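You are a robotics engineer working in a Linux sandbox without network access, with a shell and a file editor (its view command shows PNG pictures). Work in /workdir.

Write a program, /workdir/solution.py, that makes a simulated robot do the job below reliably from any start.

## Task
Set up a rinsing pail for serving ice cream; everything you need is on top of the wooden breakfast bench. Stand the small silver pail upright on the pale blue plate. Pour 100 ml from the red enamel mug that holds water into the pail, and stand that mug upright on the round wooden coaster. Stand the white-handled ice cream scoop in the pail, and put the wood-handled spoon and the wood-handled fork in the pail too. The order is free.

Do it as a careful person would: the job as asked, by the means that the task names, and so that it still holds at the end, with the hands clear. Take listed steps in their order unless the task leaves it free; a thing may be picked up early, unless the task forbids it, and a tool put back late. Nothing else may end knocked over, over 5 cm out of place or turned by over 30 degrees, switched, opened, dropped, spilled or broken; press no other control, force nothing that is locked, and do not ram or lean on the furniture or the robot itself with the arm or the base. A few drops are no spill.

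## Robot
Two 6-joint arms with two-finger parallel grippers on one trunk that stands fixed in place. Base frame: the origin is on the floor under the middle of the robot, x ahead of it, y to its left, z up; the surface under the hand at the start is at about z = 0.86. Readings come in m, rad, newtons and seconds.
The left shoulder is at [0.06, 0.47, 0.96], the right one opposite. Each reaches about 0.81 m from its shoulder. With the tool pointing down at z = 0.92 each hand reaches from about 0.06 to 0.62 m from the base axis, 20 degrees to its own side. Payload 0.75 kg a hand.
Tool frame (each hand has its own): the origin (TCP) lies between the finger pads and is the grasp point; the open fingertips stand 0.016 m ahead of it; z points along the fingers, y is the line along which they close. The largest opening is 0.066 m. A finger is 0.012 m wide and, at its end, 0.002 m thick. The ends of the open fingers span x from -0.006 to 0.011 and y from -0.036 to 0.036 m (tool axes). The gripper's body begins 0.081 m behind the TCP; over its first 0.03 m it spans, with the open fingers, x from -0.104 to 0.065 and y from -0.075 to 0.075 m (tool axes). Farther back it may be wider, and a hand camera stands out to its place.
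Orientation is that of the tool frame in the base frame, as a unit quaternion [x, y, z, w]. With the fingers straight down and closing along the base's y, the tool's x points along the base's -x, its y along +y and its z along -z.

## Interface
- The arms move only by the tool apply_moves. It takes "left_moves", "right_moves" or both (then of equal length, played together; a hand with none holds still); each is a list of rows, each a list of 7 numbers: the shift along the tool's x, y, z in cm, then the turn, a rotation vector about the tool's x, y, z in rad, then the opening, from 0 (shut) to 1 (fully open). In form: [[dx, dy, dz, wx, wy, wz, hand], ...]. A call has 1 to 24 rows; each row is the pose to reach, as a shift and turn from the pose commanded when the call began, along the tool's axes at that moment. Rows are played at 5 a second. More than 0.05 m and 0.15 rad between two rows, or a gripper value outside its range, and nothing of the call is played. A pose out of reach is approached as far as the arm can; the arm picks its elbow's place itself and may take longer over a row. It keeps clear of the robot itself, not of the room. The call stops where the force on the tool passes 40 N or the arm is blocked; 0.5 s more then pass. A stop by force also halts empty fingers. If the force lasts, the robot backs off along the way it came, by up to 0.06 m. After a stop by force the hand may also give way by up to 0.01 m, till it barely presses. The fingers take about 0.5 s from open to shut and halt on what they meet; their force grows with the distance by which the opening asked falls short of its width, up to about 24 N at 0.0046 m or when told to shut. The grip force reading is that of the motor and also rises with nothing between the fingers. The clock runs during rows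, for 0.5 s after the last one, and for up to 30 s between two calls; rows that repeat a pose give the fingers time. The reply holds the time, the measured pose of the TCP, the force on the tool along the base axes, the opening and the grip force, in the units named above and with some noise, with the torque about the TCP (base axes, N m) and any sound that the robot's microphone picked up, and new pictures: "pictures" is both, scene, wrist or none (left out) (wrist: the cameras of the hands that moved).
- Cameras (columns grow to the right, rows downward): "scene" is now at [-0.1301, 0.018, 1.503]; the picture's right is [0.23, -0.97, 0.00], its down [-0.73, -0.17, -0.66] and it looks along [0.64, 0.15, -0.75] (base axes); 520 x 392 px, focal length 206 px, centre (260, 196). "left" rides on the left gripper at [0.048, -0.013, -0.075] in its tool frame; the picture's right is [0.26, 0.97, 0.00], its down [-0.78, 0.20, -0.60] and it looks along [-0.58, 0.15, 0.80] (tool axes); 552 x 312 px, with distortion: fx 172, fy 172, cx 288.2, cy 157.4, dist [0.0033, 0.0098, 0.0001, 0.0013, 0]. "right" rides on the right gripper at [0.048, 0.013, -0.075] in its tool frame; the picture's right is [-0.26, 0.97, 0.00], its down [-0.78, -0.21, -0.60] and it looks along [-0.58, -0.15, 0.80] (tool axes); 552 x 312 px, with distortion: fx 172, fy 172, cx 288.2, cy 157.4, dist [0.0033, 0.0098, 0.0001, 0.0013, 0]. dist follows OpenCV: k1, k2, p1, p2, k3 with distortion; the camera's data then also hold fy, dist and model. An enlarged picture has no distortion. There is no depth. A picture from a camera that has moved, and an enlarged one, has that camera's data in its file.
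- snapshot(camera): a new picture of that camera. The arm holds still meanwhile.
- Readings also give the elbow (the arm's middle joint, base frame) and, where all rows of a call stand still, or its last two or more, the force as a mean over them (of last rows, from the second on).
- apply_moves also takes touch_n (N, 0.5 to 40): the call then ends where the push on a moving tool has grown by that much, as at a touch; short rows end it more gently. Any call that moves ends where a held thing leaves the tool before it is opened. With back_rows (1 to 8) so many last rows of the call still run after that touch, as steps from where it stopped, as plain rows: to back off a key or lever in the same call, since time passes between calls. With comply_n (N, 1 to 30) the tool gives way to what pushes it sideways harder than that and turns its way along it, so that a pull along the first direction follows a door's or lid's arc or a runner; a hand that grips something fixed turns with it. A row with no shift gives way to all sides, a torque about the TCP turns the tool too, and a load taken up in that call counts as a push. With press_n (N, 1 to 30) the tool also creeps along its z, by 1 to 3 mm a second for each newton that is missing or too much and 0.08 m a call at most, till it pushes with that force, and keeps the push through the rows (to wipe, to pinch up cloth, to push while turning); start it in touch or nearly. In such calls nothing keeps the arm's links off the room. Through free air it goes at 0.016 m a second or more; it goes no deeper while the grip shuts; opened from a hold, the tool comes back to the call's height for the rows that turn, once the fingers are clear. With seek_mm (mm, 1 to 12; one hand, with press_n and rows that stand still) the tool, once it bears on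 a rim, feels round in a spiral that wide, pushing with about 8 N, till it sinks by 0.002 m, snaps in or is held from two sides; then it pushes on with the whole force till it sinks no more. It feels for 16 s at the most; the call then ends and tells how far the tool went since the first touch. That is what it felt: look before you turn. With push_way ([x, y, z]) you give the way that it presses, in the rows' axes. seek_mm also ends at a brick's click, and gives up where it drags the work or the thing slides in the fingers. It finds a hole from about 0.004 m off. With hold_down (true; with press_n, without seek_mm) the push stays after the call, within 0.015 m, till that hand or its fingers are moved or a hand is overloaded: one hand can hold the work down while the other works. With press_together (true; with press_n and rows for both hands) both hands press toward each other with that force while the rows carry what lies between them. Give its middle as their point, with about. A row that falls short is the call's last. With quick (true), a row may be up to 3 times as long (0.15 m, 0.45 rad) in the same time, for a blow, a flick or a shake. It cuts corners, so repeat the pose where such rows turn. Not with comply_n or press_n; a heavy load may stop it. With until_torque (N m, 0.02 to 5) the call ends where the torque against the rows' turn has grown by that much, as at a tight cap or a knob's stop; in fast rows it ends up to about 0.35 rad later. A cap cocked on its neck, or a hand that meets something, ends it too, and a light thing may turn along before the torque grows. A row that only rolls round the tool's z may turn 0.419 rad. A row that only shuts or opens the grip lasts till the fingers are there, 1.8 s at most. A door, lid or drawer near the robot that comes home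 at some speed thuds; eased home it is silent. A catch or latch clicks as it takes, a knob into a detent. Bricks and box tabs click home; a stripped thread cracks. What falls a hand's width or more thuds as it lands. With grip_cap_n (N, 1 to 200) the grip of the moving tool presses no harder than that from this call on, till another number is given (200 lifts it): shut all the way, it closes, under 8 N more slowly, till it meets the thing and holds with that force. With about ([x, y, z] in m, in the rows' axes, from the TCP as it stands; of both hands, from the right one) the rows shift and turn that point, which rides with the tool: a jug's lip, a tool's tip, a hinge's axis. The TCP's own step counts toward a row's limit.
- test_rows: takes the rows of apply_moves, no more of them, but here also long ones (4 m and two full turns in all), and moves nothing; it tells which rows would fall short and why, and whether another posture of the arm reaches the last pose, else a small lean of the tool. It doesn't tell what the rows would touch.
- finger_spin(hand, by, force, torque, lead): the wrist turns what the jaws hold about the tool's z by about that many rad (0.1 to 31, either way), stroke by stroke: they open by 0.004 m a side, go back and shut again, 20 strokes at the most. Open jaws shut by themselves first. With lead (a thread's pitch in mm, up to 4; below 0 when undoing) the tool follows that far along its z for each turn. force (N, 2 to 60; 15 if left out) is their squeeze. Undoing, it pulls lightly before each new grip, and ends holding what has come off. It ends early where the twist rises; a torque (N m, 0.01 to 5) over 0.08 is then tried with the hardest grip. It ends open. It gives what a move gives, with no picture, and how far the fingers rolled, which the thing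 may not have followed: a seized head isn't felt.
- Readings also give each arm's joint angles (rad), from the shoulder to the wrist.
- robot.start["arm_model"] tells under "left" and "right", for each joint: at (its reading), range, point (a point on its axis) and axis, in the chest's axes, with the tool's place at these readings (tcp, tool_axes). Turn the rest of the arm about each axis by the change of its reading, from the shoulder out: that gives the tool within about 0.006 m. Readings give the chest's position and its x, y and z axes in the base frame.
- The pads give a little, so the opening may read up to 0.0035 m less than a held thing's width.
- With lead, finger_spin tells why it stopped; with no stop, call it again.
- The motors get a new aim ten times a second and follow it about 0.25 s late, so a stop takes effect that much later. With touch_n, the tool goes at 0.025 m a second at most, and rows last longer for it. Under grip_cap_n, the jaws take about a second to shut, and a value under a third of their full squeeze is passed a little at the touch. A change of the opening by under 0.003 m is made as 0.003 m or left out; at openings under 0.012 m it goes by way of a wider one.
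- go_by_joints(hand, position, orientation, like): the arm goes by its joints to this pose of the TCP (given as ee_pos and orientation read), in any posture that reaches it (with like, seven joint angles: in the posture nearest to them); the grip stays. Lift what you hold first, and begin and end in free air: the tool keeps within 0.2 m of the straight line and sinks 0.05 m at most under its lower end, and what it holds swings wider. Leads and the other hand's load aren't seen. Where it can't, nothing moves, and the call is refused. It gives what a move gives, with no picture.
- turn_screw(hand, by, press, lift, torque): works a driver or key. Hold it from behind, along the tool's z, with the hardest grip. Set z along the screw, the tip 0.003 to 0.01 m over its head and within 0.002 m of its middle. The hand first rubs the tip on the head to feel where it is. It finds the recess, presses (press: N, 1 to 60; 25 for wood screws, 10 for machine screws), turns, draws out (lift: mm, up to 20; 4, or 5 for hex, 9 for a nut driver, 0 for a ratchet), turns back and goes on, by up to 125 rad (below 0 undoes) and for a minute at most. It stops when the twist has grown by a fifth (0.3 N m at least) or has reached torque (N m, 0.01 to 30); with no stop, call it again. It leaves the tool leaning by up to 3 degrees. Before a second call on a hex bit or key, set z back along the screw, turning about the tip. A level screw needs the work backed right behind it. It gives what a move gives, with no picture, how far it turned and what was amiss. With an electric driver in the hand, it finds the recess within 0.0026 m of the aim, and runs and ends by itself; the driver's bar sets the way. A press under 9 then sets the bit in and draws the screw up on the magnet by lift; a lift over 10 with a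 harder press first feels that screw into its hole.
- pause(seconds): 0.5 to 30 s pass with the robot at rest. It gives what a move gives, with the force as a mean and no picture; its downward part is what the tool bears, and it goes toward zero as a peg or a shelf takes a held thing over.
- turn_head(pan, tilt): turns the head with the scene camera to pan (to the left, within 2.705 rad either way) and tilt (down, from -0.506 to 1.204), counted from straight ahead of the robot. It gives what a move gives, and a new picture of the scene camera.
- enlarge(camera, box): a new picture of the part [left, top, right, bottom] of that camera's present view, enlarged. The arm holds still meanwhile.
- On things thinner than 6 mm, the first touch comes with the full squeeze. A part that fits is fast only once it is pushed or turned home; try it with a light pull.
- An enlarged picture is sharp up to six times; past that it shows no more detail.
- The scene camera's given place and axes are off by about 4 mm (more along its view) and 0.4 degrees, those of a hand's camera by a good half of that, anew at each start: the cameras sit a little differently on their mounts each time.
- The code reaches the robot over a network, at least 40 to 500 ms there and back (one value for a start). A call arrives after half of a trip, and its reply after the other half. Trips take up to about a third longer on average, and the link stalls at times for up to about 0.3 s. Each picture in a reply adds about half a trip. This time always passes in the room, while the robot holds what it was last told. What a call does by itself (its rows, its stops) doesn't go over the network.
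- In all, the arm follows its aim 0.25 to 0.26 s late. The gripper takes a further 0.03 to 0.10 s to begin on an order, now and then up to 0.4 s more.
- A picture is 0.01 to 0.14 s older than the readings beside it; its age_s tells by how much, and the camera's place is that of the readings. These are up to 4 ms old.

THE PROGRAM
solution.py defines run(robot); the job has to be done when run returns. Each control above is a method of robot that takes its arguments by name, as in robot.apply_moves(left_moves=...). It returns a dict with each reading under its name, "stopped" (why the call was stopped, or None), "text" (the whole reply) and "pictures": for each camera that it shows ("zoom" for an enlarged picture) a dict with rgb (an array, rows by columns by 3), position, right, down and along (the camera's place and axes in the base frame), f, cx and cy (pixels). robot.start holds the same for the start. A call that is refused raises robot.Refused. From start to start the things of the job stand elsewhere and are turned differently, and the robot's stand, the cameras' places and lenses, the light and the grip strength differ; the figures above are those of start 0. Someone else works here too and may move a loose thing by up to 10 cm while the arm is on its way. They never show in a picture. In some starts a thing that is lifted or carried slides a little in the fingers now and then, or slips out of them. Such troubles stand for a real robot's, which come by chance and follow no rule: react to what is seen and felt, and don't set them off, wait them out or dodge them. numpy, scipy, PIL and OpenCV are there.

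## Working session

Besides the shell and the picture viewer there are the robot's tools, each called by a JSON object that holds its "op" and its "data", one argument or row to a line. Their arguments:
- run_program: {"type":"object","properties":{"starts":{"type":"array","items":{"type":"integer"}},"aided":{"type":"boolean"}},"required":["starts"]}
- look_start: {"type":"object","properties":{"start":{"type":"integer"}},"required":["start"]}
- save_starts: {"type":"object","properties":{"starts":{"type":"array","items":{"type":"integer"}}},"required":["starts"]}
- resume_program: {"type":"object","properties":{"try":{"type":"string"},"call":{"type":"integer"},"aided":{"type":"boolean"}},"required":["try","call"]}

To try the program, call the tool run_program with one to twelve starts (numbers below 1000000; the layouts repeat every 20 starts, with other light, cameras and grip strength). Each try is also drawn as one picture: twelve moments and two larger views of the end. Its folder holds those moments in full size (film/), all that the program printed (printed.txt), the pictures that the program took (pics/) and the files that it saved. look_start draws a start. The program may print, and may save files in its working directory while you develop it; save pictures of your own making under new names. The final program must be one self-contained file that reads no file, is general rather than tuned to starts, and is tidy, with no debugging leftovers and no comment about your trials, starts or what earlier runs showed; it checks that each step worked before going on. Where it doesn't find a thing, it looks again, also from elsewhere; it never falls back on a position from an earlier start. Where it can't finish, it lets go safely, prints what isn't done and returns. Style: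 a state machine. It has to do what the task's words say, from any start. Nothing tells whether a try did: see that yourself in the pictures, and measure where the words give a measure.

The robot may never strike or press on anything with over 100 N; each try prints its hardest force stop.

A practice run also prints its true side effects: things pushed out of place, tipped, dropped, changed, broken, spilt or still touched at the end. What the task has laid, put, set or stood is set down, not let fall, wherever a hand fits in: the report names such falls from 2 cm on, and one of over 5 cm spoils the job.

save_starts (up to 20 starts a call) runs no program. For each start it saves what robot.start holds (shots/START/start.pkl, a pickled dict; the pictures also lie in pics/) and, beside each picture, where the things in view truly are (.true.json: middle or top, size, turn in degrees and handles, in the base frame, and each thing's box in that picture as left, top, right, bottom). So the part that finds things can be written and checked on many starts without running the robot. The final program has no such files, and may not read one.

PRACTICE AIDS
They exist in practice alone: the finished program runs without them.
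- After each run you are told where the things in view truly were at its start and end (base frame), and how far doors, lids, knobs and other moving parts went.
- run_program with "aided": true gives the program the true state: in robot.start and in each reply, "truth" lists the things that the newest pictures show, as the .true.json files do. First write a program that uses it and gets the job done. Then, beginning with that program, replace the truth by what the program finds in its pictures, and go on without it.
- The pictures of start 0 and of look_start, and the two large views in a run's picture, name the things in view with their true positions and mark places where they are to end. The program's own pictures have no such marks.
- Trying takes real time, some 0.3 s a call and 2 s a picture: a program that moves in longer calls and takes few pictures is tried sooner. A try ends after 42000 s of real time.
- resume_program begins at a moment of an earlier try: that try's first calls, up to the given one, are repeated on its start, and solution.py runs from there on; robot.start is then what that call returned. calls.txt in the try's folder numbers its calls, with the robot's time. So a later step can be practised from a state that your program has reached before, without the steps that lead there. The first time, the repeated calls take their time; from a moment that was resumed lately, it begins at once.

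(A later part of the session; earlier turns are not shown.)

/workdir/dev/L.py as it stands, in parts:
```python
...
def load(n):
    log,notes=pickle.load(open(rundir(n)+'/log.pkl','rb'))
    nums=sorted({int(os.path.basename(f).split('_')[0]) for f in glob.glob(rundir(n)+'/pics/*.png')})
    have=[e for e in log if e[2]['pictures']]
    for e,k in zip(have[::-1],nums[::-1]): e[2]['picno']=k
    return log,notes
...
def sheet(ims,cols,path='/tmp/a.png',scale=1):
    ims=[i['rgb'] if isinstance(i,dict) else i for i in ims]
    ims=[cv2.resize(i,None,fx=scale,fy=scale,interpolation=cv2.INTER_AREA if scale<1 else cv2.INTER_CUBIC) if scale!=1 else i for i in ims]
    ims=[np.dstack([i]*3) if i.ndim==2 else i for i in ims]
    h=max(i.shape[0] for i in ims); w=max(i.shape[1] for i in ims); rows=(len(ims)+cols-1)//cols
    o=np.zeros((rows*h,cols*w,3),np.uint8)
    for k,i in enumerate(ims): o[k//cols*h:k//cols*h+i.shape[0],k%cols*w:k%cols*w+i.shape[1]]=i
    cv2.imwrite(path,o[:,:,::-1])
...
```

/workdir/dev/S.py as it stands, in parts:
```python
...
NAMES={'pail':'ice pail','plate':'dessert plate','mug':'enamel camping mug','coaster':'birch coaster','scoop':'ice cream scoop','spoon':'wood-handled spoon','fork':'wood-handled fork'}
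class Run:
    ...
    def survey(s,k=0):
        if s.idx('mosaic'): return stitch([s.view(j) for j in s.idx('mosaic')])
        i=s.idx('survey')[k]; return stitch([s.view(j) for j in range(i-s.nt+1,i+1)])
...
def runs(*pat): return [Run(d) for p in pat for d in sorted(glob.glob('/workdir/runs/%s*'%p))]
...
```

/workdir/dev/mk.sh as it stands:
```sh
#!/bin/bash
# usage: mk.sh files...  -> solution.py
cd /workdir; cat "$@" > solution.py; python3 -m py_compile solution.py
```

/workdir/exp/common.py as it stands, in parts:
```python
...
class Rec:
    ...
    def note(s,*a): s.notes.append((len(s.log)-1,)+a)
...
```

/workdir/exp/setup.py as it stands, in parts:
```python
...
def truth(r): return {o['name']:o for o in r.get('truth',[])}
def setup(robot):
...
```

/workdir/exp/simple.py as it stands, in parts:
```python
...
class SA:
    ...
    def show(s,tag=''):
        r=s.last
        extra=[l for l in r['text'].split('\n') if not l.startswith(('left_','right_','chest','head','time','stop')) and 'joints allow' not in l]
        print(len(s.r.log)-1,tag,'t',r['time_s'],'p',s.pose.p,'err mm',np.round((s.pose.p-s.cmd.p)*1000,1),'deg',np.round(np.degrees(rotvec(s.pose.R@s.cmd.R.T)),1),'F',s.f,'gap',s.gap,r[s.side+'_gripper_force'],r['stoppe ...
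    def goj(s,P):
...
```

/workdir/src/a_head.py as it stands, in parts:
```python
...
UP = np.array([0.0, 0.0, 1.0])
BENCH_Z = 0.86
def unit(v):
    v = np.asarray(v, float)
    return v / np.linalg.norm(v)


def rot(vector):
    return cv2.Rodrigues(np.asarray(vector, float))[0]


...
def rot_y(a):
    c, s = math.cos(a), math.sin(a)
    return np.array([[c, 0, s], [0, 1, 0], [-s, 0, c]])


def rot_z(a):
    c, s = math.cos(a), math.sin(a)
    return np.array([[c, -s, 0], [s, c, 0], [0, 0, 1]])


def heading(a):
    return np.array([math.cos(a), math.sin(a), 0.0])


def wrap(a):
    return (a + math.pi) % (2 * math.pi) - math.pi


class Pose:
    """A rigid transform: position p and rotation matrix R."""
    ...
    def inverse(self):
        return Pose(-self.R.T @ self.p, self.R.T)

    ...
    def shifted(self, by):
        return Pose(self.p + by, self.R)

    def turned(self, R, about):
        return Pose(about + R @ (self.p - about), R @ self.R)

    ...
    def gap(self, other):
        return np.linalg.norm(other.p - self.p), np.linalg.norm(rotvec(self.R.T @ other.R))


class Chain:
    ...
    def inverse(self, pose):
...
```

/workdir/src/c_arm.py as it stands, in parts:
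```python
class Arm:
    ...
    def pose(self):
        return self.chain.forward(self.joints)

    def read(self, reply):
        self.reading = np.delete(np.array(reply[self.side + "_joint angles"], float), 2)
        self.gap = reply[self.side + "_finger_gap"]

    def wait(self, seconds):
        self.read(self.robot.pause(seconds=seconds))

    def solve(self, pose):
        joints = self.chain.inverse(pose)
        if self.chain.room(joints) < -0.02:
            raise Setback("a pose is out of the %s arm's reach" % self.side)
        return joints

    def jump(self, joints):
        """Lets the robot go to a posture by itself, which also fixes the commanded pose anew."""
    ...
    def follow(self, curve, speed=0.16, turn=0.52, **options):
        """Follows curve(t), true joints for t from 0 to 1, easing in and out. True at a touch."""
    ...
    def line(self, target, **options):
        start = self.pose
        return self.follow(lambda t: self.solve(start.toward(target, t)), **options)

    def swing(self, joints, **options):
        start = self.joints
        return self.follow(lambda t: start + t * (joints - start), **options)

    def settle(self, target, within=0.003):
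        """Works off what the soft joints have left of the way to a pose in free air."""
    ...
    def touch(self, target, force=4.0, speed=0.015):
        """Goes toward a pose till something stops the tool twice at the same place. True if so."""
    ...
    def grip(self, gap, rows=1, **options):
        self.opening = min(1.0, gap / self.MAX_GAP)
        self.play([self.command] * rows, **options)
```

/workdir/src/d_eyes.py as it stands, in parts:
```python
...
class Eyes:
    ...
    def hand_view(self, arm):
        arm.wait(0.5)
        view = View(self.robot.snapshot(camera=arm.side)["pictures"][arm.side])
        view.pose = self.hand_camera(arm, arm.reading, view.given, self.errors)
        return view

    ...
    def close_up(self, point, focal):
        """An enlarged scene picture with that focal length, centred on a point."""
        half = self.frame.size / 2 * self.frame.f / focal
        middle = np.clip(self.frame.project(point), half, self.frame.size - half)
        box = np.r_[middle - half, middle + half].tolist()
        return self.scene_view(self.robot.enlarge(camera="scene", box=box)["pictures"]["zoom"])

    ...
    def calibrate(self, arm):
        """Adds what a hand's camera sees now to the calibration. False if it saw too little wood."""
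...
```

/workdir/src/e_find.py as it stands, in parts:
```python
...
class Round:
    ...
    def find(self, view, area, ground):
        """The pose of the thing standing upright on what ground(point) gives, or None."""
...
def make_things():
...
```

```bash
cd /workdir && cat src/e_find.py exp/common.py exp/setup.py exp/e3.py dev/S.py dev/L.py dev/tfind.py
```

```text
def ramp(value, zero, one):
    return np.clip((value - zero) / (one - zero), 0, 1).astype(np.float32)


class Colours:
    """How much each pixel of a view looks like each material, judged against the bench's wood."""

    def __init__(self, view):
        red, green, blue = np.moveaxis(blur(view.rgb, 0.6) + 4, -1, 0)
        wood = (red > 70) & (red > 1.25 * blue) & (green > 1.1 * blue) & (green > 0.6 * red) & (red < 2.8 * blue)
        if wood.sum() < 200:
            wood = red > 0
        coolness = np.log(blue / red)
        coolness = 1 - coolness / min(-0.3, np.median(coolness[wood]))
        self.light = green / np.median(green[wood])
        self.grey = ramp(coolness, 0.35, 0.7) * ramp(self.light, 0.06, 0.1)
        self.pale = self.grey * ramp(self.light, 0.35, 0.7)
        self.red = ramp(green / red, 0.58, 0.45) * ramp((green - blue) / red, 0.3, 0.2)
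        self.brown = ramp(self.light, 0.85, 0.58) * ramp(coolness, 0.65, 0.4) * ramp(green / red, 0.42, 0.52)
        self.wood = (ramp(np.abs(coolness), 0.75, 0.5) * ramp(self.light, 0.45, 0.6) * ramp(green / red, 0.55, 0.62)
                     * ramp(green / red, 1.02, 0.98))


@functools.lru_cache(maxsize=4)
def colours(view):
    return Colours(view)


def ring(radius, count=48, z=0.0):
    a = np.linspace(0, 2 * math.pi, count, endpoint=False)
    return np.c_[radius * np.cos(a), radius * np.sin(a), np.full(count, z)]


def look_up(view, image, points):
    """The values of an image of a view at points in space; 0 outside the picture."""
    pixels = view.project(points)
    flat = pixels.reshape(-1, 2)
    values = map_coordinates(image, flat.T[::-1], order=1, mode="constant", prefilter=False)
    return values.reshape(pixels.shape[:-1])


def ring_candidates(view, z, radius, area, count=8, step=0.002):
    """Middles of the level circles at height z along which the picture's edges run best."""
    grid = Grid(area[0] - radius, area[1] + radius, area[2] - radius, area[3] + radius, step)
    rgb, valid = grid.plan(view, z)
    shade = np.log(blur(rgb, 0.6) + 15)
    slope = cv2.Sobel(shade, -1, 0, 1) / 8 + 1j * cv2.Sobel(shade, -1, 1, 0) / 8
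    edges = valid * (slope ** 2).sum(-1) / ((np.abs(slope) ** 2).sum(-1) + 0.1 ** 2)
    n = int(radius / step) + 4
    offset = np.arange(-n, n + 1)[:, None] + 1j * np.arange(-n, n + 1) + 1e-9
    band = np.exp(-0.5 * (np.abs(offset) - radius / step) ** 2)
    kernel = band / band.sum() * (offset / np.abs(offset)) ** 2
    score = sum(cv2.filter2D(part(edges).astype(np.float32), -1, part(kernel), borderType=cv2.BORDER_CONSTANT)
                for part in (np.real, np.imag))
    rows, columns = np.nonzero((score == cv2.dilate(score, disc(4))) & (score > 0.12))
    best = np.argsort(-score[rows, columns])[:count]
    return grid.place(rows[best], columns[best], z)


def fit_ring(view, middle, radius, slack=0.005):
    """Refines a level circle on the edges near it. Gives its middle and the share of it that is seen."""
    shade = np.log(blur(view.rgb, 0.7) + 15)
    outward, steps = ring(1.0, 72), np.linspace(-slack, slack, 21)
    for _ in range(3):
        pixels = view.project(middle + outward[:, None] * (radius + steps)[:, None])
        edge = np.linalg.norm(np.gradient(view.sample(pixels, shade), 1000 * steps, axis=1), axis=-1) * view.shows(pixels)
        found = steps[(edge * np.exp(-0.5 * (steps / slack) ** 2)).argmax(1)]
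        clear = edge.max(1) > 0.07
        fit = least_squares(lambda x: (outward[:, :2] @ x[:2] + x[2] - 1000 * found) * clear, np.zeros(3), loss="cauchy")
        middle = middle + np.r_[fit.x[:2], 0] / 1000
    return middle, np.mean(clear & (np.abs(found) < 0.003))


class Round:
    """A round thing: its size, and where its foot was last seen."""

    def __init__(self, name, radius, foot_radius, height, likeness):
        self.name, self.radius, self.foot_radius, self.height = name, radius, foot_radius, height
        self.likeness, self.pose = likeness, None

    @property
    def middle(self):
        return self.pose.map(UP * self.height / 2)

    @property
    def top(self):
        return self.pose.map(UP * self.height)

    def radius_at(self, z):
        return self.foot_radius + (self.radius - self.foot_radius) * z / self.height

    def find(self, view, area, ground):
        """The pose of the thing standing upright on what ground(point) gives, or None."""
        best, choice = 0.3, None
        for top in ring_candidates(view, BENCH_Z + self.height + 0.003, self.radius, area):
            pixel = view.project(top)
            top = view.at_height(pixel, ground(top) + self.height)
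            if self.likeness(view, top) > 0.2:
                top, seen = fit_ring(view, top, self.radius)
                score = self.likeness(view, top) * seen
                if score > best:
                    best, choice = score, Pose(top - UP * self.height, np.eye(3))
        return choice


def rings(top, *radii):
    return top + np.concatenate([ring(r) for r in radii])


def like_plate(view, top):
    c = colours(view)
    inside, outside = (look_up(view, c.pale * ramp(c.light, 0.8, 1.0), rings(top, r)) for r in (0.093, 0.107))
    return ramp(np.mean(inside * (1 - outside)), 0.15, 0.45)


def like_pail(view, top):
    c, inside = colours(view), rings(top, 0.02, 0.035, 0.045, 0.055)
    light = look_up(view, c.light, inside)
    return (ramp(look_up(view, c.grey, inside).mean(), 0.3, 0.55) * ramp(np.mean(light < 0.62), 0.08, 0.25)
            * ramp(light.std(), 0.04, 0.08))


def like_mug(view, top):
    c = colours(view)
    front = math.atan2(*(view.pose.p - top)[1::-1])
    wall = np.array([top + 0.036 * heading(front + a) - UP * z for a in np.linspace(-1.1, 1.1, 9) for z in (0.015, 0.035, 0.055)])
    band = look_up(view, c.red, rings(top, 0.035)).mean()
    return ramp(look_up(view, c.red, wall).mean(), 0.3, 0.7) * ramp(band, 0.6, 0.35)


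def like_coaster(view, top):
    c = colours(view)
    face = rings(top, 0.01, 0.02, 0.028, 0.035)
    light, bark = look_up(view, c.light, face), look_up(view, c.light, rings(top, 0.043))
    even = np.mean(np.abs(light / np.median(light) - 1) < 0.08)
    return (ramp(even, 0.5, 0.85) * ramp(np.median(bark) / np.median(light), 0.85, 0.7)
            * ramp(np.median(light), 0.8, 1.0) * ramp(look_up(view, c.grey, face).mean(), 1.0, 0.8))


class Utensil:
    """A long thing. Its pose has the origin at the handle's end and x toward the working end."""

    def __init__(self, name, stations, widths, thickness, wooden, holds):
        self.name, self.stations, self.widths = name, np.array(stations), np.array(widths)
        self.length, self.thickness, self.wooden, self.holds = stations[-1], thickness, wooden, holds
        self.pose = None
        along = np.arange(0.003, self.length - 0.002, 0.006)
        half = self.half_width(along)
        self.handle = along < wooden
        self.inner = np.stack([np.c_[along, k * half, 0 * along] for k in (-0.6, 0, 0.6)])
        self.flanks = np.stack([np.c_[along, k * (half + 0.003 + 0.2 * thickness), 0 * along] for k in (-1, 1)])
        self.ends = np.array([[-0.004, 0, 0], [self.length + 0.004 + 0.2 * thickness, 0, 0]])

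    @property
    def middle(self):
        return self.pose.map([self.length / 2, 0, 0])

    def half_width(self, along):
        return np.interp(along, self.stations, self.widths) / 2

    def score(self, view, origins, turns):
        """How well handle and working half each match the picture, for many poses at once."""
        c = colours(view)
        inner, flanks, ends = (np.einsum("nij,...j->n...i", turns, p) + origins.reshape((-1,) + (1,) * (p.ndim - 1) + (3,))
                               for p in (self.inner, self.flanks, self.ends))
        first = c.brown if self.wooden else c.pale
        contrast = np.concatenate([look_up(view, image, inner[:, :, part]).mean(1) - 0.8 * look_up(view, image, flanks[:, :, part]).mean(1)
                                   for image, part in ((first, self.handle), (c.pale, ~self.handle))], 1)
        thirds = np.stack([part.mean(1) for part in np.array_split(contrast, 3, axis=1)])
        beyond = look_up(view, first, ends[:, 0]) + look_up(view, c.pale, ends[:, 1])
        return 0.7 * thirds.mean(0) + 0.3 * thirds.min(0) - 0.04 * beyond

    def match(self, view, area):
        """The best match of the thing lying flat in an area: its score and pose."""
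        z, anchor = BENCH_Z + 0.55 * self.thickness, 0.045
        grid = Grid(*area, 0.004)
        c = colours(view)
        mask = look_up(view, c.brown if self.wooden else c.pale, grid.points(z))
        seeds = (mask > 0.5) & (blur(mask, 1) - blur(mask, 5) > 0.2)
        seeds &= np.add(*np.indices(seeds.shape)) % 2 == 0
        places = grid.place(*np.nonzero(seeds), z)
        angles = np.radians(np.arange(0, 360, 3))
        way = np.c_[np.cos(angles), np.sin(angles), 0 * angles]
        rough = sum(look_up(view, c.brown if s < self.wooden else c.pale, places[:, None] + (s - anchor) * way)
                    for s in np.linspace(0.01, self.length - 0.01, 10))
        if not rough.size:
            return 0.0, None
        i, j = np.unravel_index(np.argsort(-rough, axis=None)[:3000], rough.shape)
        poses = np.c_[(places[i] + (self.length / 2 - anchor) * way[j])[:, :2], angles[j]]
        random = np.random.default_rng(0)
        for spread in (4, 3, 2, 1, 0.5, 0):
            turns = Rotation.from_euler("z", poses[:, 2:]).as_matrix()
            origins = np.c_[poses[:, :2], np.full(len(poses), z)] - turns[:, :, 0] * self.length / 2
            scores = self.score(view, origins, turns)
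            order = np.argsort(-scores)[:10]
            poses = np.r_[poses[order], np.repeat(poses[order], 25, 0) + random.normal(size=(25 * len(order), 3)) * spread * np.array([0.001, 0.001, 0.012])]
        return scores[order[0]], Pose(origins[order[0]] - UP * 0.05 * self.thickness, turns[order[0]])


def make_things():
    return (Round("plate", 0.1, 0.1, 0.013, like_plate),
            Round("coaster", 0.0415, 0.046, 0.009, like_coaster),
            Round("pail", 0.066, 0.051, 0.1, like_pail),
            Round("mug", 0.0345, 0.036, 0.0745, like_mug),
            Utensil("scoop", [0, 0.01, 0.06, 0.11, 0.142, 0.15, 0.166, 0.182, 0.19],
                    [0.012, 0.022, 0.026, 0.016, 0.016, 0.036, 0.048, 0.036, 0.012], 0.026, 0.0, (0.04, 0.05)),
            Utensil("spoon", [0, 0.078, 0.08, 0.128, 0.135, 0.1485, 0.162, 0.169],
                    [0.014, 0.014, 0.009, 0.009, 0.031, 0.041, 0.031, 0.01], 0.008, 0.079, (0.02, 0.035)),
            Utensil("fork", [0, 0.079, 0.081, 0.129, 0.131, 0.19],
                    [0.014, 0.014, 0.009, 0.009, 0.024, 0.024], 0.008, 0.08, (0.025, 0.04)))
import pickle, time, traceback
class Rec:
    def __init__(s, robot):
        s.r=robot; s.start=robot.start; s.Refused=robot.Refused; s.log=[('start',{},s.strip(robot.start))]; s.notes=[]
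    def strip(s,r):
        d={k:v for k,v in r.items() if k!='pictures'}
        d['pictures']={c:{a:b for a,b in p.items() if a!='rgb'} for c,p in r.get('pictures',{}).items()}
        return d
    def __getattr__(s,n):
        f=getattr(s.r,n)
        def g(**k):
            try: r=f(**k)
            except s.Refused as e:
                s.log.append((n,k,{'refused':str(e),'pictures':{}})); raise
            s.log.append((n,k,s.strip(r))); return r
        return g
    def note(s,*a): s.notes.append((len(s.log)-1,)+a)
def run(robot):
    np.set_printoptions(precision=4,suppress=True,linewidth=200)
    rec=Rec(robot)
    try: main(rec)
    except Exception: print(traceback.format_exc())
    finally: pickle.dump((rec.log,rec.notes),open('log.pkl','wb'))
DOWN=np.diag([-1.,1,-1])
def truth(r): return {o['name']:o for o in r.get('truth',[])}
def setup(robot):
    L,R=Arm(robot,'left'),Arm(robot,'right'); eyes=Eyes(robot,(L,R))
    L.jump(L.PARK); R.jump(R.PARK); eyes.turn_head(*eyes.HEAD); eyes.bench=eyes.survey(); robot.note('survey')
    ok=[]
    for A in (R,L):
        for q in eyes.POSTURES:
            A.swing(q); ok.append(int(eyes.calibrate(A)))
        if A is R: A.jump(A.PARK)
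    robot.note('errors',eyes.errors.copy())
    if not all(ok): print('calib',ok)
    return L,R,eyes
def main(robot):
    T=truth(robot.start)
    L,R,eyes=setup(robot); L.jump(L.PARK)
    eyes.close_up(np.array(T['enamel camping mug']['centre'])+[0,0,0.01],2400); robot.note('mug')
    eyes.close_up(np.array(T['ice pail']['centre']),1500); robot.note('pail')
import sys; sys.path.insert(0,'/workdir/dev')
from L import *
import time
for _f in sorted(glob.glob('/workdir/src/*.py')): exec(compile(open(_f).read(),_f,'exec'))
NAMES={'pail':'ice pail','plate':'dessert plate','mug':'enamel camping mug','coaster':'birch coaster','scoop':'ice cream scoop','spoon':'wood-handled spoon','fork':'wood-handled fork'}
class Run:
    def __init__(s,d):
        s.d=d=rundir(d); s.log,s.notes=load(d); s.name=os.path.basename(d)
        e=[n[2] for n in s.notes if n[1]=='errors']; s.err=e[-1] if e else np.zeros(42)
        s.nt=4
        if len(s.err)==30: s.err=np.r_[s.err[:18],[0]*6,s.err[18:],[0]*6]; s.nt=5
        lay=int(d.split('start')[1].split('_')[0])%20
        T={o['name']:o for o in json.load(open('/workdir/shots/%d/pics/000_scene.true.json'%lay))['things']}
        s.T={k:T[v] for k,v in NAMES.items()}
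    def idx(s,tag): return [n[0] for n in s.notes if n[1]==tag]
    def reading(s,i,side):
        while side+'_ee_pos' not in s.log[i][2]: i-=1
        return np.delete(np.array(s.log[i][2][side+'_joint angles']),2)
    def tcp(s,i,side):
        return Chain(side,s.err[Eyes.PART[side]][12:]).forward(s.reading(i,side)+s.err[Eyes.PART[side]][:6])
    def view(s,i):
        v=View(pic(s.d,s.log,i)); cam=s.log[i][1].get('camera','scene')
        if cam=='scene': v.pose=nudge(v.given,s.err[:6])
        else:
            own=s.err[Eyes.PART[cam]]; q=s.reading(i,cam); ch=Chain(cam)
            v.pose=nudge(s.tcp(i,cam)@ch.forward(q).inverse()@v.given,own[6:12])
        return v
    def survey(s,k=0):
        if s.idx('mosaic'): return stitch([s.view(j) for j in s.idx('mosaic')])
        i=s.idx('survey')[k]; return stitch([s.view(j) for j in range(i-s.nt+1,i+1)])
    def truth(s,i):
        T={o['name']:o for o in s.log[i][2].get('truth',[])}; return {k:T[v] for k,v in NAMES.items() if v in T}
def runs(*pat): return [Run(d) for p in pat for d in sorted(glob.glob('/workdir/runs/%s*'%p))]
def circ(c,r,n=48):
    a=np.linspace(0,2*np.pi,n,endpoint=False); return np.asarray(c)+r*np.c_[np.cos(a),np.sin(a),0*a]
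def dots(img,pix,col=(0,255,0),k=1):
    for u,v in (np.asarray(pix).reshape(-1,2)+0.5)*k-0.5:
        if 0<=u<img.shape[1]-1 and 0<=v<img.shape[0]-1: cv2.circle(img,(int(round(u*8)),int(round(v*8))),7,col,-1,cv2.LINE_AA,3)
    return img
class Replay:
    class Refused(Exception): pass
    class Over(BaseException): pass
    def __init__(s,r): s.run=r; s.i=0; s.start=s.reply(0)
    def reply(s,i):
        d=dict(s.run.log[i][2])
        if 'refused' in d: raise s.Refused(d['refused'])
        d['pictures']={c:pic(s.run.d,s.run.log,i,c) for c in d['pictures']}; return d
    def note(s,*a): pass
    def __getattr__(s,n):
        def g(**k):
            s.i+=1
            if s.i>=len(s.run.log) or s.run.log[s.i][0]!=n: raise s.Over('call %d: %s'%(s.i,n))
            return s.reply(s.i)
        return g
import pickle,glob,cv2,numpy as np,os,json
def rundir(n):
    return sorted(glob.glob('/workdir/runs/%03d_*'%n))[0] if isinstance(n,int) else n
def load(n):
    log,notes=pickle.load(open(rundir(n)+'/log.pkl','rb'))
    nums=sorted({int(os.path.basename(f).split('_')[0]) for f in glob.glob(rundir(n)+'/pics/*.png')})
    have=[e for e in log if e[2]['pictures']]
    for e,k in zip(have[::-1],nums[::-1]): e[2]['picno']=k
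    return log,notes
def pic(n,log,i,cam=None):
    ps=log[i][2]['pictures']; cam=cam or list(ps)[0]
    p=dict(ps[cam]); p['rgb']=cv2.imread('%s/pics/%03d_%s.png'%(rundir(n),log[i][2]['picno'],cam))[:,:,::-1].copy(); return p
def sheet(ims,cols,path='/tmp/a.png',scale=1):
    ims=[i['rgb'] if isinstance(i,dict) else i for i in ims]
    ims=[cv2.resize(i,None,fx=scale,fy=scale,interpolation=cv2.INTER_AREA if scale<1 else cv2.INTER_CUBIC) if scale!=1 else i for i in ims]
    ims=[np.dstack([i]*3) if i.ndim==2 else i for i in ims]
    h=max(i.shape[0] for i in ims); w=max(i.shape[1] for i in ims); rows=(len(ims)+cols-1)//cols
    o=np.zeros((rows*h,cols*w,3),np.uint8)
    for k,i in enumerate(ims): o[k//cols*h:k//cols*h+i.shape[0],k%cols*w:k%cols*w+i.shape[1]]=i
    cv2.imwrite(path,o[:,:,::-1])
np.set_printoptions(precision=4,suppress=True,linewidth=200)
if os.path.exists('/tmp/a.png'): os.remove('/tmp/a.png')
exec(open('/workdir/dev/S.py').read())
AREA=(0.15,0.62,-0.6,0.8)
for r in runs(*sys.argv[1:]):
    v=r.survey(); line=r.name; t=time.time()
    for th in make_things():
        o=r.T[th.name]; c=np.array(o['centre'])
        if th.name=='mug': c=c-0.0195*heading(np.radians(o['yaw']))
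        if isinstance(th,Round):
            th.pose=th.find(v,AREA,lambda p:BENCH_Z)
            sc=sorted([(float(th.likeness(v,p)*s),np.linalg.norm((p-c)[:2])<0.02) for p,s in (fit_ring(v,v.at_height(v.project(p),BENCH_Z+th.height),th.radius) for p in ring_candidates(v,BENCH_Z+th.height+0.003,th.radius,AREA))])
            ex='%.2f/%.2f'%(max([s for s,k in sc if k]+[0]),max([s for s,k in sc if not k]+[0]))
        else:
            s,th.pose=th.match(v,AREA); ex='%.2f %3.0fd'%(s,np.degrees(wrap(math.atan2(*th.pose.R[1::-1,0])-np.radians(o['yaw']+(0 if th.name=='scoop' else 90)))))
        line+=' | %s %s %s'%(th.name[:3],'NONE' if th.pose is None else '%3.0f %3.0f'%tuple((th.middle-c)[:2]*1000),ex)
    print(line,'%.1fs'%(time.time()-t))
```

```bash
cd /workdir && cat > /tmp/t.py <<'EOF'
exec(open('/workdir/dev/S.py').read())
rs=runs('005')
sheet([r.survey().rgb for r in rs[:3]],1)
print(rs[0].survey().rgb.shape)
EOF
python3 /tmp/t.py
```

```text
(573, 1654, 3)
```

View /tmp/a.png

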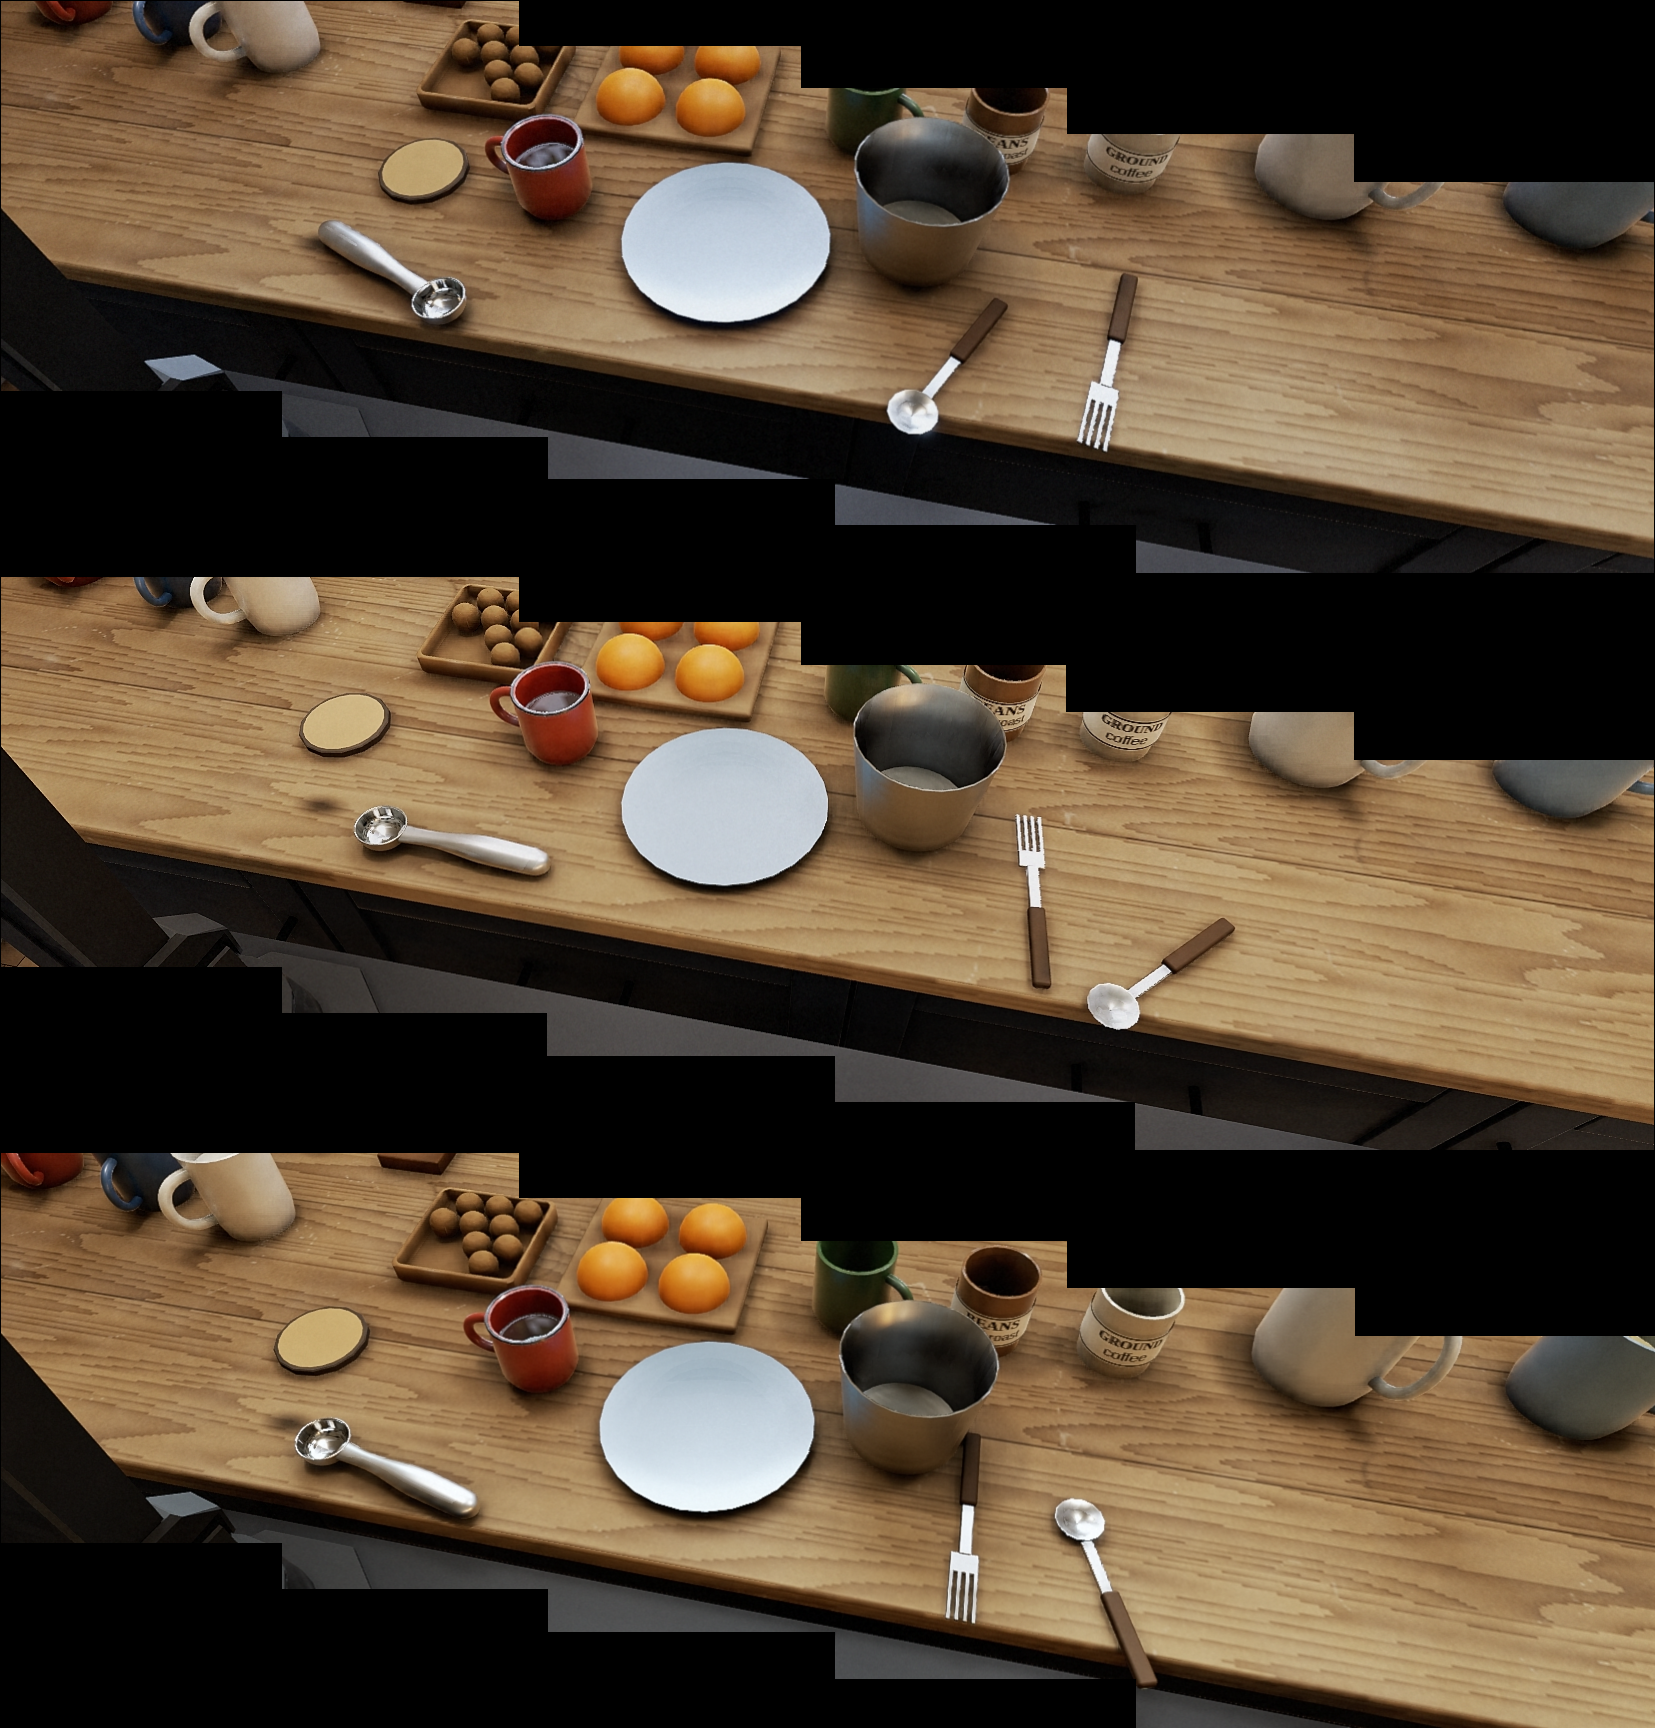

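```bash
cd /workdir && cat > dev/lay.py <<'EOF'
exec(open('/workdir/dev/S.py').read())
for k in range(20):
    T={o['name']:o for o in json.load(open('/workdir/shots/%d/pics/000_scene.true.json'%k))['things']}
    s='%2d'%k
    for a,b in NAMES.items():
        o=T[b]; s+=' %s %3.0f %3.0f'%(a[:3],o['centre'][0]*100,o['centre'][1]*100)
        if a in('mug','scoop','spoon','fork'): s+=' %4.0f'%np.degrees(wrap(np.radians(o['yaw']+(90 if a in('spoon','fork') else 0))))
        s+=' |'
    print(s)
for n,o in T.items(): print(n,o['centre'],o.get('size'))
EOF
python3 dev/lay.py
```

```text
 0 pai  43  -3 | pla  39  15 | mug  42  35   81 | coa  42  48 | sco  29  45 -113 | spo  29  -7  152 | for  33 -21  167 |
 1 pai  43  -3 | pla  39  15 | mug  43  32   81 | coa  41  47 | sco  28  41   85 | spo  30 -22  -16 | for  34 -10 -180 |
 2 pai  43   2 | pla  39  20 | mug  40  39  102 | coa  37  62 | sco  27  45   95 | spo  32 -14  173 | for  34  -4 -180 |
 3 pai  43  -8 | pla  39  10 | mug  43  30   90 | coa  43  50 | sco  30  31  108 | spo  30 -31 -116 | for  34 -14 -180 |
 4 pai  38   2 | pla  34  20 | mug  37  41  -64 | coa  36  62 | sco  26  47  -86 | spo  22   0   92 | for  27 -15    8 |
 5 pai  43  -3 | pla  39  15 | mug  45  35   88 | coa  42  57 | sco  29  39   88 | spo  29 -25  135 | for  34 -15    4 |
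 6 pai  38  -3 | pla  34  15 | mug  38  35   90 | coa  37  56 | sco  23  42   77 | spo  24 -21   19 | for  29 -10 -180 |
 7 pai  38  -3 | pla  34  15 | mug  38  35  -65 | coa  32  54 | sco  26  36   90 | spo  24 -22  -49 | for  29 -10 -180 |
 8 pai  48   2 | pla  44  20 | mug  48  40   90 | coa  40  57 | sco  36  41   90 | spo  34 -15 -148 | for  39  -4 -180 |
 9 pai  38   2 | pla  34  20 | mug  35  36 -176 | coa  38  49 | sco  28  53  -78 | spo  24   5   -2 | for  28 -11 -155 |
10 pai  38  -3 | pla  34  15 | mug  37  32  -94 | coa  39  50 | sco  29  41   87 | spo  24 -10  148 | for  30 -18  -11 |
11 pai  48  -8 | pla  44  10 | mug  48  30   90 | coa  48  46 | sco  34  36  103 | spo  46 -21  177 | for  39 -14 -180 |
12 pai  48  -8 | pla  44  10 | mug  46  28 -167 | coa  45  44 | sco  33  37  100 | spo  34 -10 -142 | for  38 -26  -20 |
13 pai  38  -3 | pla  34  15 | mug  37  37  128 | coa  37  52 | sco  24  39  -99 | spo  29 -25  147 | for  29 -13 -179 |
14 pai  38  -8 | pla  34  10 | mug  38  30   90 | coa  38  39 | sco  26  35 -111 | spo  34 -24  157 | for  29 -14 -180 |
15 pai  38  -3 | pla  34  15 | mug  38  35   90 | coa  35  47 | sco  26  36   90 | spo  31 -19  147 | for  29 -10 -180 |
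16 pai  43  -3 | pla  39  15 | mug  42  36    4 | coa  39  47 | sco  28  38   83 | spo  30 -25  163 | for  33 -16  -10 |
17 pai  43   2 | pla  39  20 | mug  43  39  177 | coa  41  54 | sco  30  42   77 | spo  30 -19   -8 | for  39 -10    1 |
18 pai  43  -3 | pla  34  16 | mug  43  35   90 | coa  42  50 | sco  31  44   95 | spo  37 -23  128 | for  34 -10 -180 |
19 pai  43  -8 | pla  39  10 | mug  42  31  157 | coa  42  44 | sco  30  32  -93 | spo  26  -3  -88 | for  34 -14 -180 |
ice pail [0.43, -0.08, 0.91] [0.136, 0.129, 0.1]
dessert plate [0.39, 0.1, 0.866] [0.2, 0.2, 0.013]
enamel camping mug [0.422, 0.308, 0.897] [0.111, 0.072, 0.075]
birch coaster [0.418, 0.443, 0.864] [0.092, 0.092, 0.009]
ice cream scoop [0.303, 0.315, 0.873] [0.19, 0.048, 0.026]
wood-handled spoon [0.262, -0.032, 0.864] [0.041, 0.169, 0.009]
wood-handled fork [0.336, -0.145, 0.864] [0.024, 0.19, 0.009]
enamel water jug [0.573, -0.48, 0.945] [0.163, 0.119, 0.17]
halved orange [0.643, 0.155, 0.892] [0.076, 0.076, 0.036]
ground coffee jar [0.57, -0.28, 0.903] [0.076, 0.072, 0.085]
stoneware mug [0.561, -0.025, 0.905] [0.115, 0.076, 0.09]
walnut [0.568, 0.366, 0.881] [0.033, 0.033, 0.031]
small cutting board [0.6, 0.2, 0.867] [0.2, 0.18, 0.014]
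```

```bash
cd /workdir && cat > exp/e4.py <<'EOF'
AREA=(0.15,0.62,-0.6,0.8)
def rim_grasp(th,phi,flip,depth,r,pitch=0.0):
    out=heading(phi); slope=(th.radius-th.foot_radius)/th.height if th.name=='pail' else 0
    z=unit(-UP-slope*out); x=flip*np.cross(UP,out); y=np.cross(z,x)
    return Pose(th.top+r*out+(depth-0.016)*z,np.c_[x,y,z]@rot_y(pitch))
def show(robot,A,tag,target=None):
    r=robot.log[-1][2]
    if A.side+'_force' not in r: r=[e[2] for e in robot.log if A.side+'_force' in e[2]][-1]
    print('%3d %-10s'%(len(robot.log)-1,tag),'t %.0f'%r['time_s'],A.pose.p,'' if target is None else 'err %s %.1fd'%(np.round(1000*(A.pose.p-target.p),1),np.degrees(A.pose.gap(target)[1])),'F',r[A.side+'_force'],'gap %.4f'%A.gap,r[A.side+'_gripper_force'],r['stopped'] or '')
def tell(robot,*names):
    T=truth(robot.log[-1][2])
    for n in names:
        for k,o in T.items():
            if n in k: print('     ',{a:b for a,b in o.items() if a not in('box','size')})
def main(robot):
    T=truth(robot.start)
    L,R,eyes=setup(robot)
    plate,coaster,pail,mug,*_=make_things()
    for th in (plate,coaster,pail,mug): th.pose=th.find(eyes.bench,AREA,lambda p:BENCH_Z); print(th.name,th.pose.p)
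    phi=math.atan2(*(L.chain.shoulder-pail.top)[1::-1])
    g=max((rim_grasp(pail,phi,f,0.028,0.0655) for f in(1,-1)),key=lambda g:g.R[0,0])
    pre=g@Pose([0,0,-0.06],np.eye(3))
    L.swing(L.solve(pre)); L.grip(0.035); print(eyes.calibrate(L)); L.settle(pre); show(robot,L,'pre',pre)
    eyes.close_up(pail.middle,1000); tell(robot,'pail')
    L.line(g,speed=0.06); show(robot,L,'at',g); L.settle(g,0.002); show(robot,L,'at',g)
    L.grip(0,3); show(robot,L,'shut',g); eyes.hand_view(L); tell(robot,'pail')
    up=g.shifted(0.03*UP); L.line(up,speed=0.06); show(robot,L,'up',up); eyes.hand_view(L); eyes.close_up(pail.middle,1000); tell(robot,'pail')
    over=up.shifted(plate.pose.p-pail.pose.p); L.line(over,speed=0.1); show(robot,L,'over',over); L.settle(over); show(robot,L,'over',over)
    eyes.close_up(plate.middle+0.05*UP,1000); tell(robot,'pail')
    for dz in (0.012,0.018,0.022,0.026,0.030,0.034):
        t=over.shifted(-dz*UP); print(L.line(t,speed=0.02)); show(robot,L,'down',t)
    eyes.close_up(plate.middle+0.05*UP,1000); tell(robot,'pail','plate')
    L.line(over.shifted(-0.026*UP))
    L.grip(0.03,3); L.line(L.pose@Pose([0,0,-0.07],np.eye(3)),speed=0.08)
    pail.pose=Pose(plate.pose.p+0.005*UP,np.eye(3))
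    eyes.close_up(mug.middle+0.01*UP,2400); robot.note('mug0'); tell(robot,'camping')
    yaw=np.radians(T['enamel camping mug']['yaw'])
    def pour_pose(g,d,th):
        lip=mug.top-0.034*unit((g.p-mug.top)*[1,1,0]); d0=math.atan2(*(lip-mug.top)[1::-1])
        p=g.turned(rot(np.cross(UP,heading(d))*th)@rot_z(d-d0),lip)
        h=min(0.075*math.cos(th),0.045/max(1e-3,math.tan(th)))+0.015
        return p.shifted(pail.top-0.02*heading(d)+h*UP-lip)
    best=None
    for s in (1,-1):
        for f in (1,-1):
            g=rim_grasp(mug,yaw+s*math.pi/2,f,0.019,0.034)
            for d in np.radians(np.arange(-180,180,15)):
                qs=[L.chain.inverse(p) for p in [g]+[pour_pose(g,d,t) for t in np.linspace(0,1.45,8)]]
                room=min(L.chain.room(q) for q in qs)
                if room>0.1:
                    c=min(room,0.5)-0.1*np.abs(np.diff(qs,axis=0)).max(1).sum()
                    if best is None or c>best[0]: best=c,g,d,room,np.array(qs),s,f
    c,g,d,room,qs,s,f=best; print('d',np.degrees(d),room,s,f); print(qs); robot.note('grasp',g.p,g.R,d)
    pre=g@Pose([0,0,-0.07],np.eye(3))
    L.swing(L.solve(pre.shifted(0.03*UP))); L.line(pre); print(eyes.calibrate(L)); L.settle(pre); show(robot,L,'pre',pre); tell(robot,'camping')
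    eyes.close_up(pail.middle,1500); robot.note('pail0')
    L.line(g,speed=0.06); show(robot,L,'at',g); L.settle(g,0.002); show(robot,L,'at',g)
    L.grip(0.012,2); L.grip(0,3); show(robot,L,'shut',g); eyes.hand_view(L); tell(robot,'camping')
    up=g.shifted(0.03*UP); L.line(up,speed=0.05); show(robot,L,'up',up); eyes.hand_view(L); tell(robot,'camping')
    L.line(g.shifted(0.125*UP),speed=0.08)
    p0=pour_pose(g,d,0); L.swing(L.solve(p0),speed=0.08,turn=0.4); L.settle(p0); show(robot,L,'p0',p0)
    last=0
    for deg in (0,25,35,45,55,0,55,63,0):
        th=np.radians(deg)
        if th!=last: L.follow(lambda t:L.solve(pour_pose(g,d,last+t*(th-last))),turn=0.15)
        last=th
        eyes.close_up(pail.top+0.02*UP,1000); robot.note('pourS',deg); L.wait(2)
        eyes.hand_view(L); robot.note('pourH',deg); show(robot,L,'tilt%d'%deg,pour_pose(g,d,th)); tell(robot,'camping')
    held=g.inverse()@mug.pose
    t=g.shifted(coaster.top-mug.pose.p)
    L.swing(L.solve(t.shifted(0.12*UP)),speed=0.08,turn=0.4); L.line(t.shifted(0.015*UP),speed=0.08); L.settle(t.shifted(0.015*UP))
    print(L.touch(t.shifted(-0.008*UP))); show(robot,L,'set',t)
    L.grip(0.03,3); L.line(L.pose@Pose([0,0,-0.1],np.eye(3)),speed=0.08); L.jump(L.PARK)
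    eyes.close_up(coaster.top+0.045*UP,2400); robot.note('mug1'); eyes.close_up(pail.middle,1500); robot.note('pail1')
EOF
dev/mk.sh src/[a-e]_*.py exp/common.py exp/setup.py exp/e4.py
```

```text
(no output)
```

{"op": "run_program", "data": {
  "starts": [0],
  "aided": true
}}

```text
start 0: the program ran to its end; ended at 257 s after 148 calls; force stops 0; side effects: none; picture: runs/006_start0/film.png
truly, at the start (base frame, m): ice pail middle [0.43, -0.03, 0.91], turned 90.0 degrees; dessert plate middle [0.39, 0.15, 0.866], turned 90.0 degrees; enamel camping mug middle [0.422, 0.351, 0.897], turned 81.0 degrees; birch coaster middle [0.424, 0.48, 0.864], turned 97.0 degrees; ice cream scoop middle [0.29, 0.451, 0.873], turned -113.0 degrees; wood-handled spoon middle [0.294, -0.073, 0.864], turned 62.0 degrees; wood-handled fork middle [0.33, -0.209, 0.864], turned 77.0 degrees; enamel water jug middle [0.573, -0.43, 0.945], turned -150.0 degrees; halved orange middle [0.558, 0.205, 0.892], turned 170.0 degrees; halved orange middle [0.558, 0.295, 0.892], turned -150.0 degrees; batter jug middle [0.583, -0.668, 0.92], turned -110.0 degrees; stoneware mug middle [0.561, 0.025, 0.905], turned -120.0 degrees; ground coffee jar middle [0.57, -0.23, 0.903], turned -90.0 degrees; small cutting board middle [0.6, 0.25, 0.867], turned 90.0 degrees
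truly, at the end (base frame, m): ice pail middle [0.411, 0.165, 0.923], turned 87.0 degrees; dessert plate middle [0.385, 0.164, 0.866], turned 90.0 degrees; enamel camping mug middle [0.423, 0.5, 0.906], turned 81.0 degrees; birch coaster middle [0.424, 0.48, 0.864], turned 97.0 degrees; ice cream scoop middle [0.29, 0.451, 0.873], turned -113.0 degrees; wood-handled spoon middle [0.294, -0.073, 0.864], turned 62.0 degrees; wood-handled fork middle [0.33, -0.209, 0.864], turned 77.0 degrees
lt': 0, 'foot_top_z': [0.981, 1.057], 'handles': [[0.401, 0.235, 1.022]]}
100 tilt25     t 171 [0.4596 0.1893 1.0616] err [  1.6  -2.7 -12.4] 1.6d F [19.9, -17.3, 5.4] gap 0.0035 24.7 
      {'name': 'enamel camping mug', 'centre': [0.437, 0.198, 1.019], 'yaw': 120.0, 'tilt': 24, 'foot_top_z': [0.968, 1.069], 'handles': [[0.411, 0.24, 1.022]]}
105 tilt35     t 177 [0.4544 0.1866 1.0652] err [  1.1  -2.6 -12.8] 1.3d F [16.4, -17.2, 4.2] gap 0.0035 24.4 
      {'name': 'enamel camping mug', 'centre': [0.438, 0.199, 1.02], 'yaw': 120.0, 'tilt': 35, 'foot_top_z': [0.967, 1.072], 'handles': [[0.412, 0.24, 1.023]]}
110 tilt45     t 184 [0.4467 0.1823 1.0653] err [-0.3 -3.3 -5.7] 0.9d F [11.1, -15.0, 6.4] gap 0.0035 24.2 
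      {'name': 'enamel camping mug', 'centre': [0.438, 0.198, 1.019], 'yaw': 120.0, 'tilt': 44, 'foot_top_z': [0.966, 1.072], 'handles': [[0.412, 0.24, 1.021]]}
115 tilt55     t 191 [0.4382 0.179  1.0589] err [-1.2 -2.3 -6.6] 0.8d F [2.8, -5.0, 4.3] gap 0.0035 24.3 
      {'name': 'enamel camping mug', 'centre': [0.436, 0.198, 1.012], 'yaw': 120.0, 'tilt': 54, 'foot_top_z': [0.961, 1.064], 'handles': [[0.41, 0.24, 1.014]]}
121 tilt0      t 204 [0.4623 0.1941 1.0472] err [-0.1 -0.4 -4.8] 0.7d F [-22.3, 13.5, -14.2] gap 0.0035 23.7 
      {'name': 'enamel camping mug', 'centre': [0.426, 0.193, 1.015], 'yaw': 120.0, 'tilt': 1, 'foot_top_z': [0.977, 1.054], 'handles': [[0.401, 0.236, 1.019]]}
127 tilt55     t 217 [0.437  0.1797 1.0605] err [-2.5 -1.6 -5. ] 0.8d F [1.2, -3.3, 3.2] gap 0.0035 23.3 
      {'name': 'enamel camping mug', 'centre': [0.435, 0.199, 1.014], 'yaw': 120.0, 'tilt': 54, 'foot_top_z': [0.963, 1.066], 'handles': [[0.409, 0.24, 1.016]]}
132 tilt63     t 223 [0.4314 0.176  1.0587] err [-1.2 -1.3 -3.4] 1.1d F [2.0, -1.8, 4.4] gap 0.0035 23.8 
      {'name': 'enamel camping mug', 'centre': [0.435, 0.198, 1.013], 'yaw': 120.0, 'tilt': 61, 'foot_top_z': [0.963, 1.063], 'handles': [[0.409, 0.24, 1.014]]}
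138 tilt0      t 238 [0.4616 0.1953 1.0482] err [-0.8  0.7 -3.8] 0.7d F [-20.9, 13.1, -13.5] gap 0.0035 24.1 
      {'name': 'enamel camping mug', 'centre': [0.426, 0.194, 1.016], 'yaw': 120.0, 'tilt': 0, 'foot_top_z': [0.978, 1.054], 'handles': [[0.401, 0.237, 1.019]]}
True
143 set        t 250 [0.453  0.4759 0.9398] err [-1.4  0.7 -0.7] 0.8d F [-4.3, 0.6, -0.8] gap 0.0035 24.0 stopped in row 2 (left hand): the force on the tool changed by as much as was asked; the commanded pose now lies on the row's line, as far along as the tool got
```

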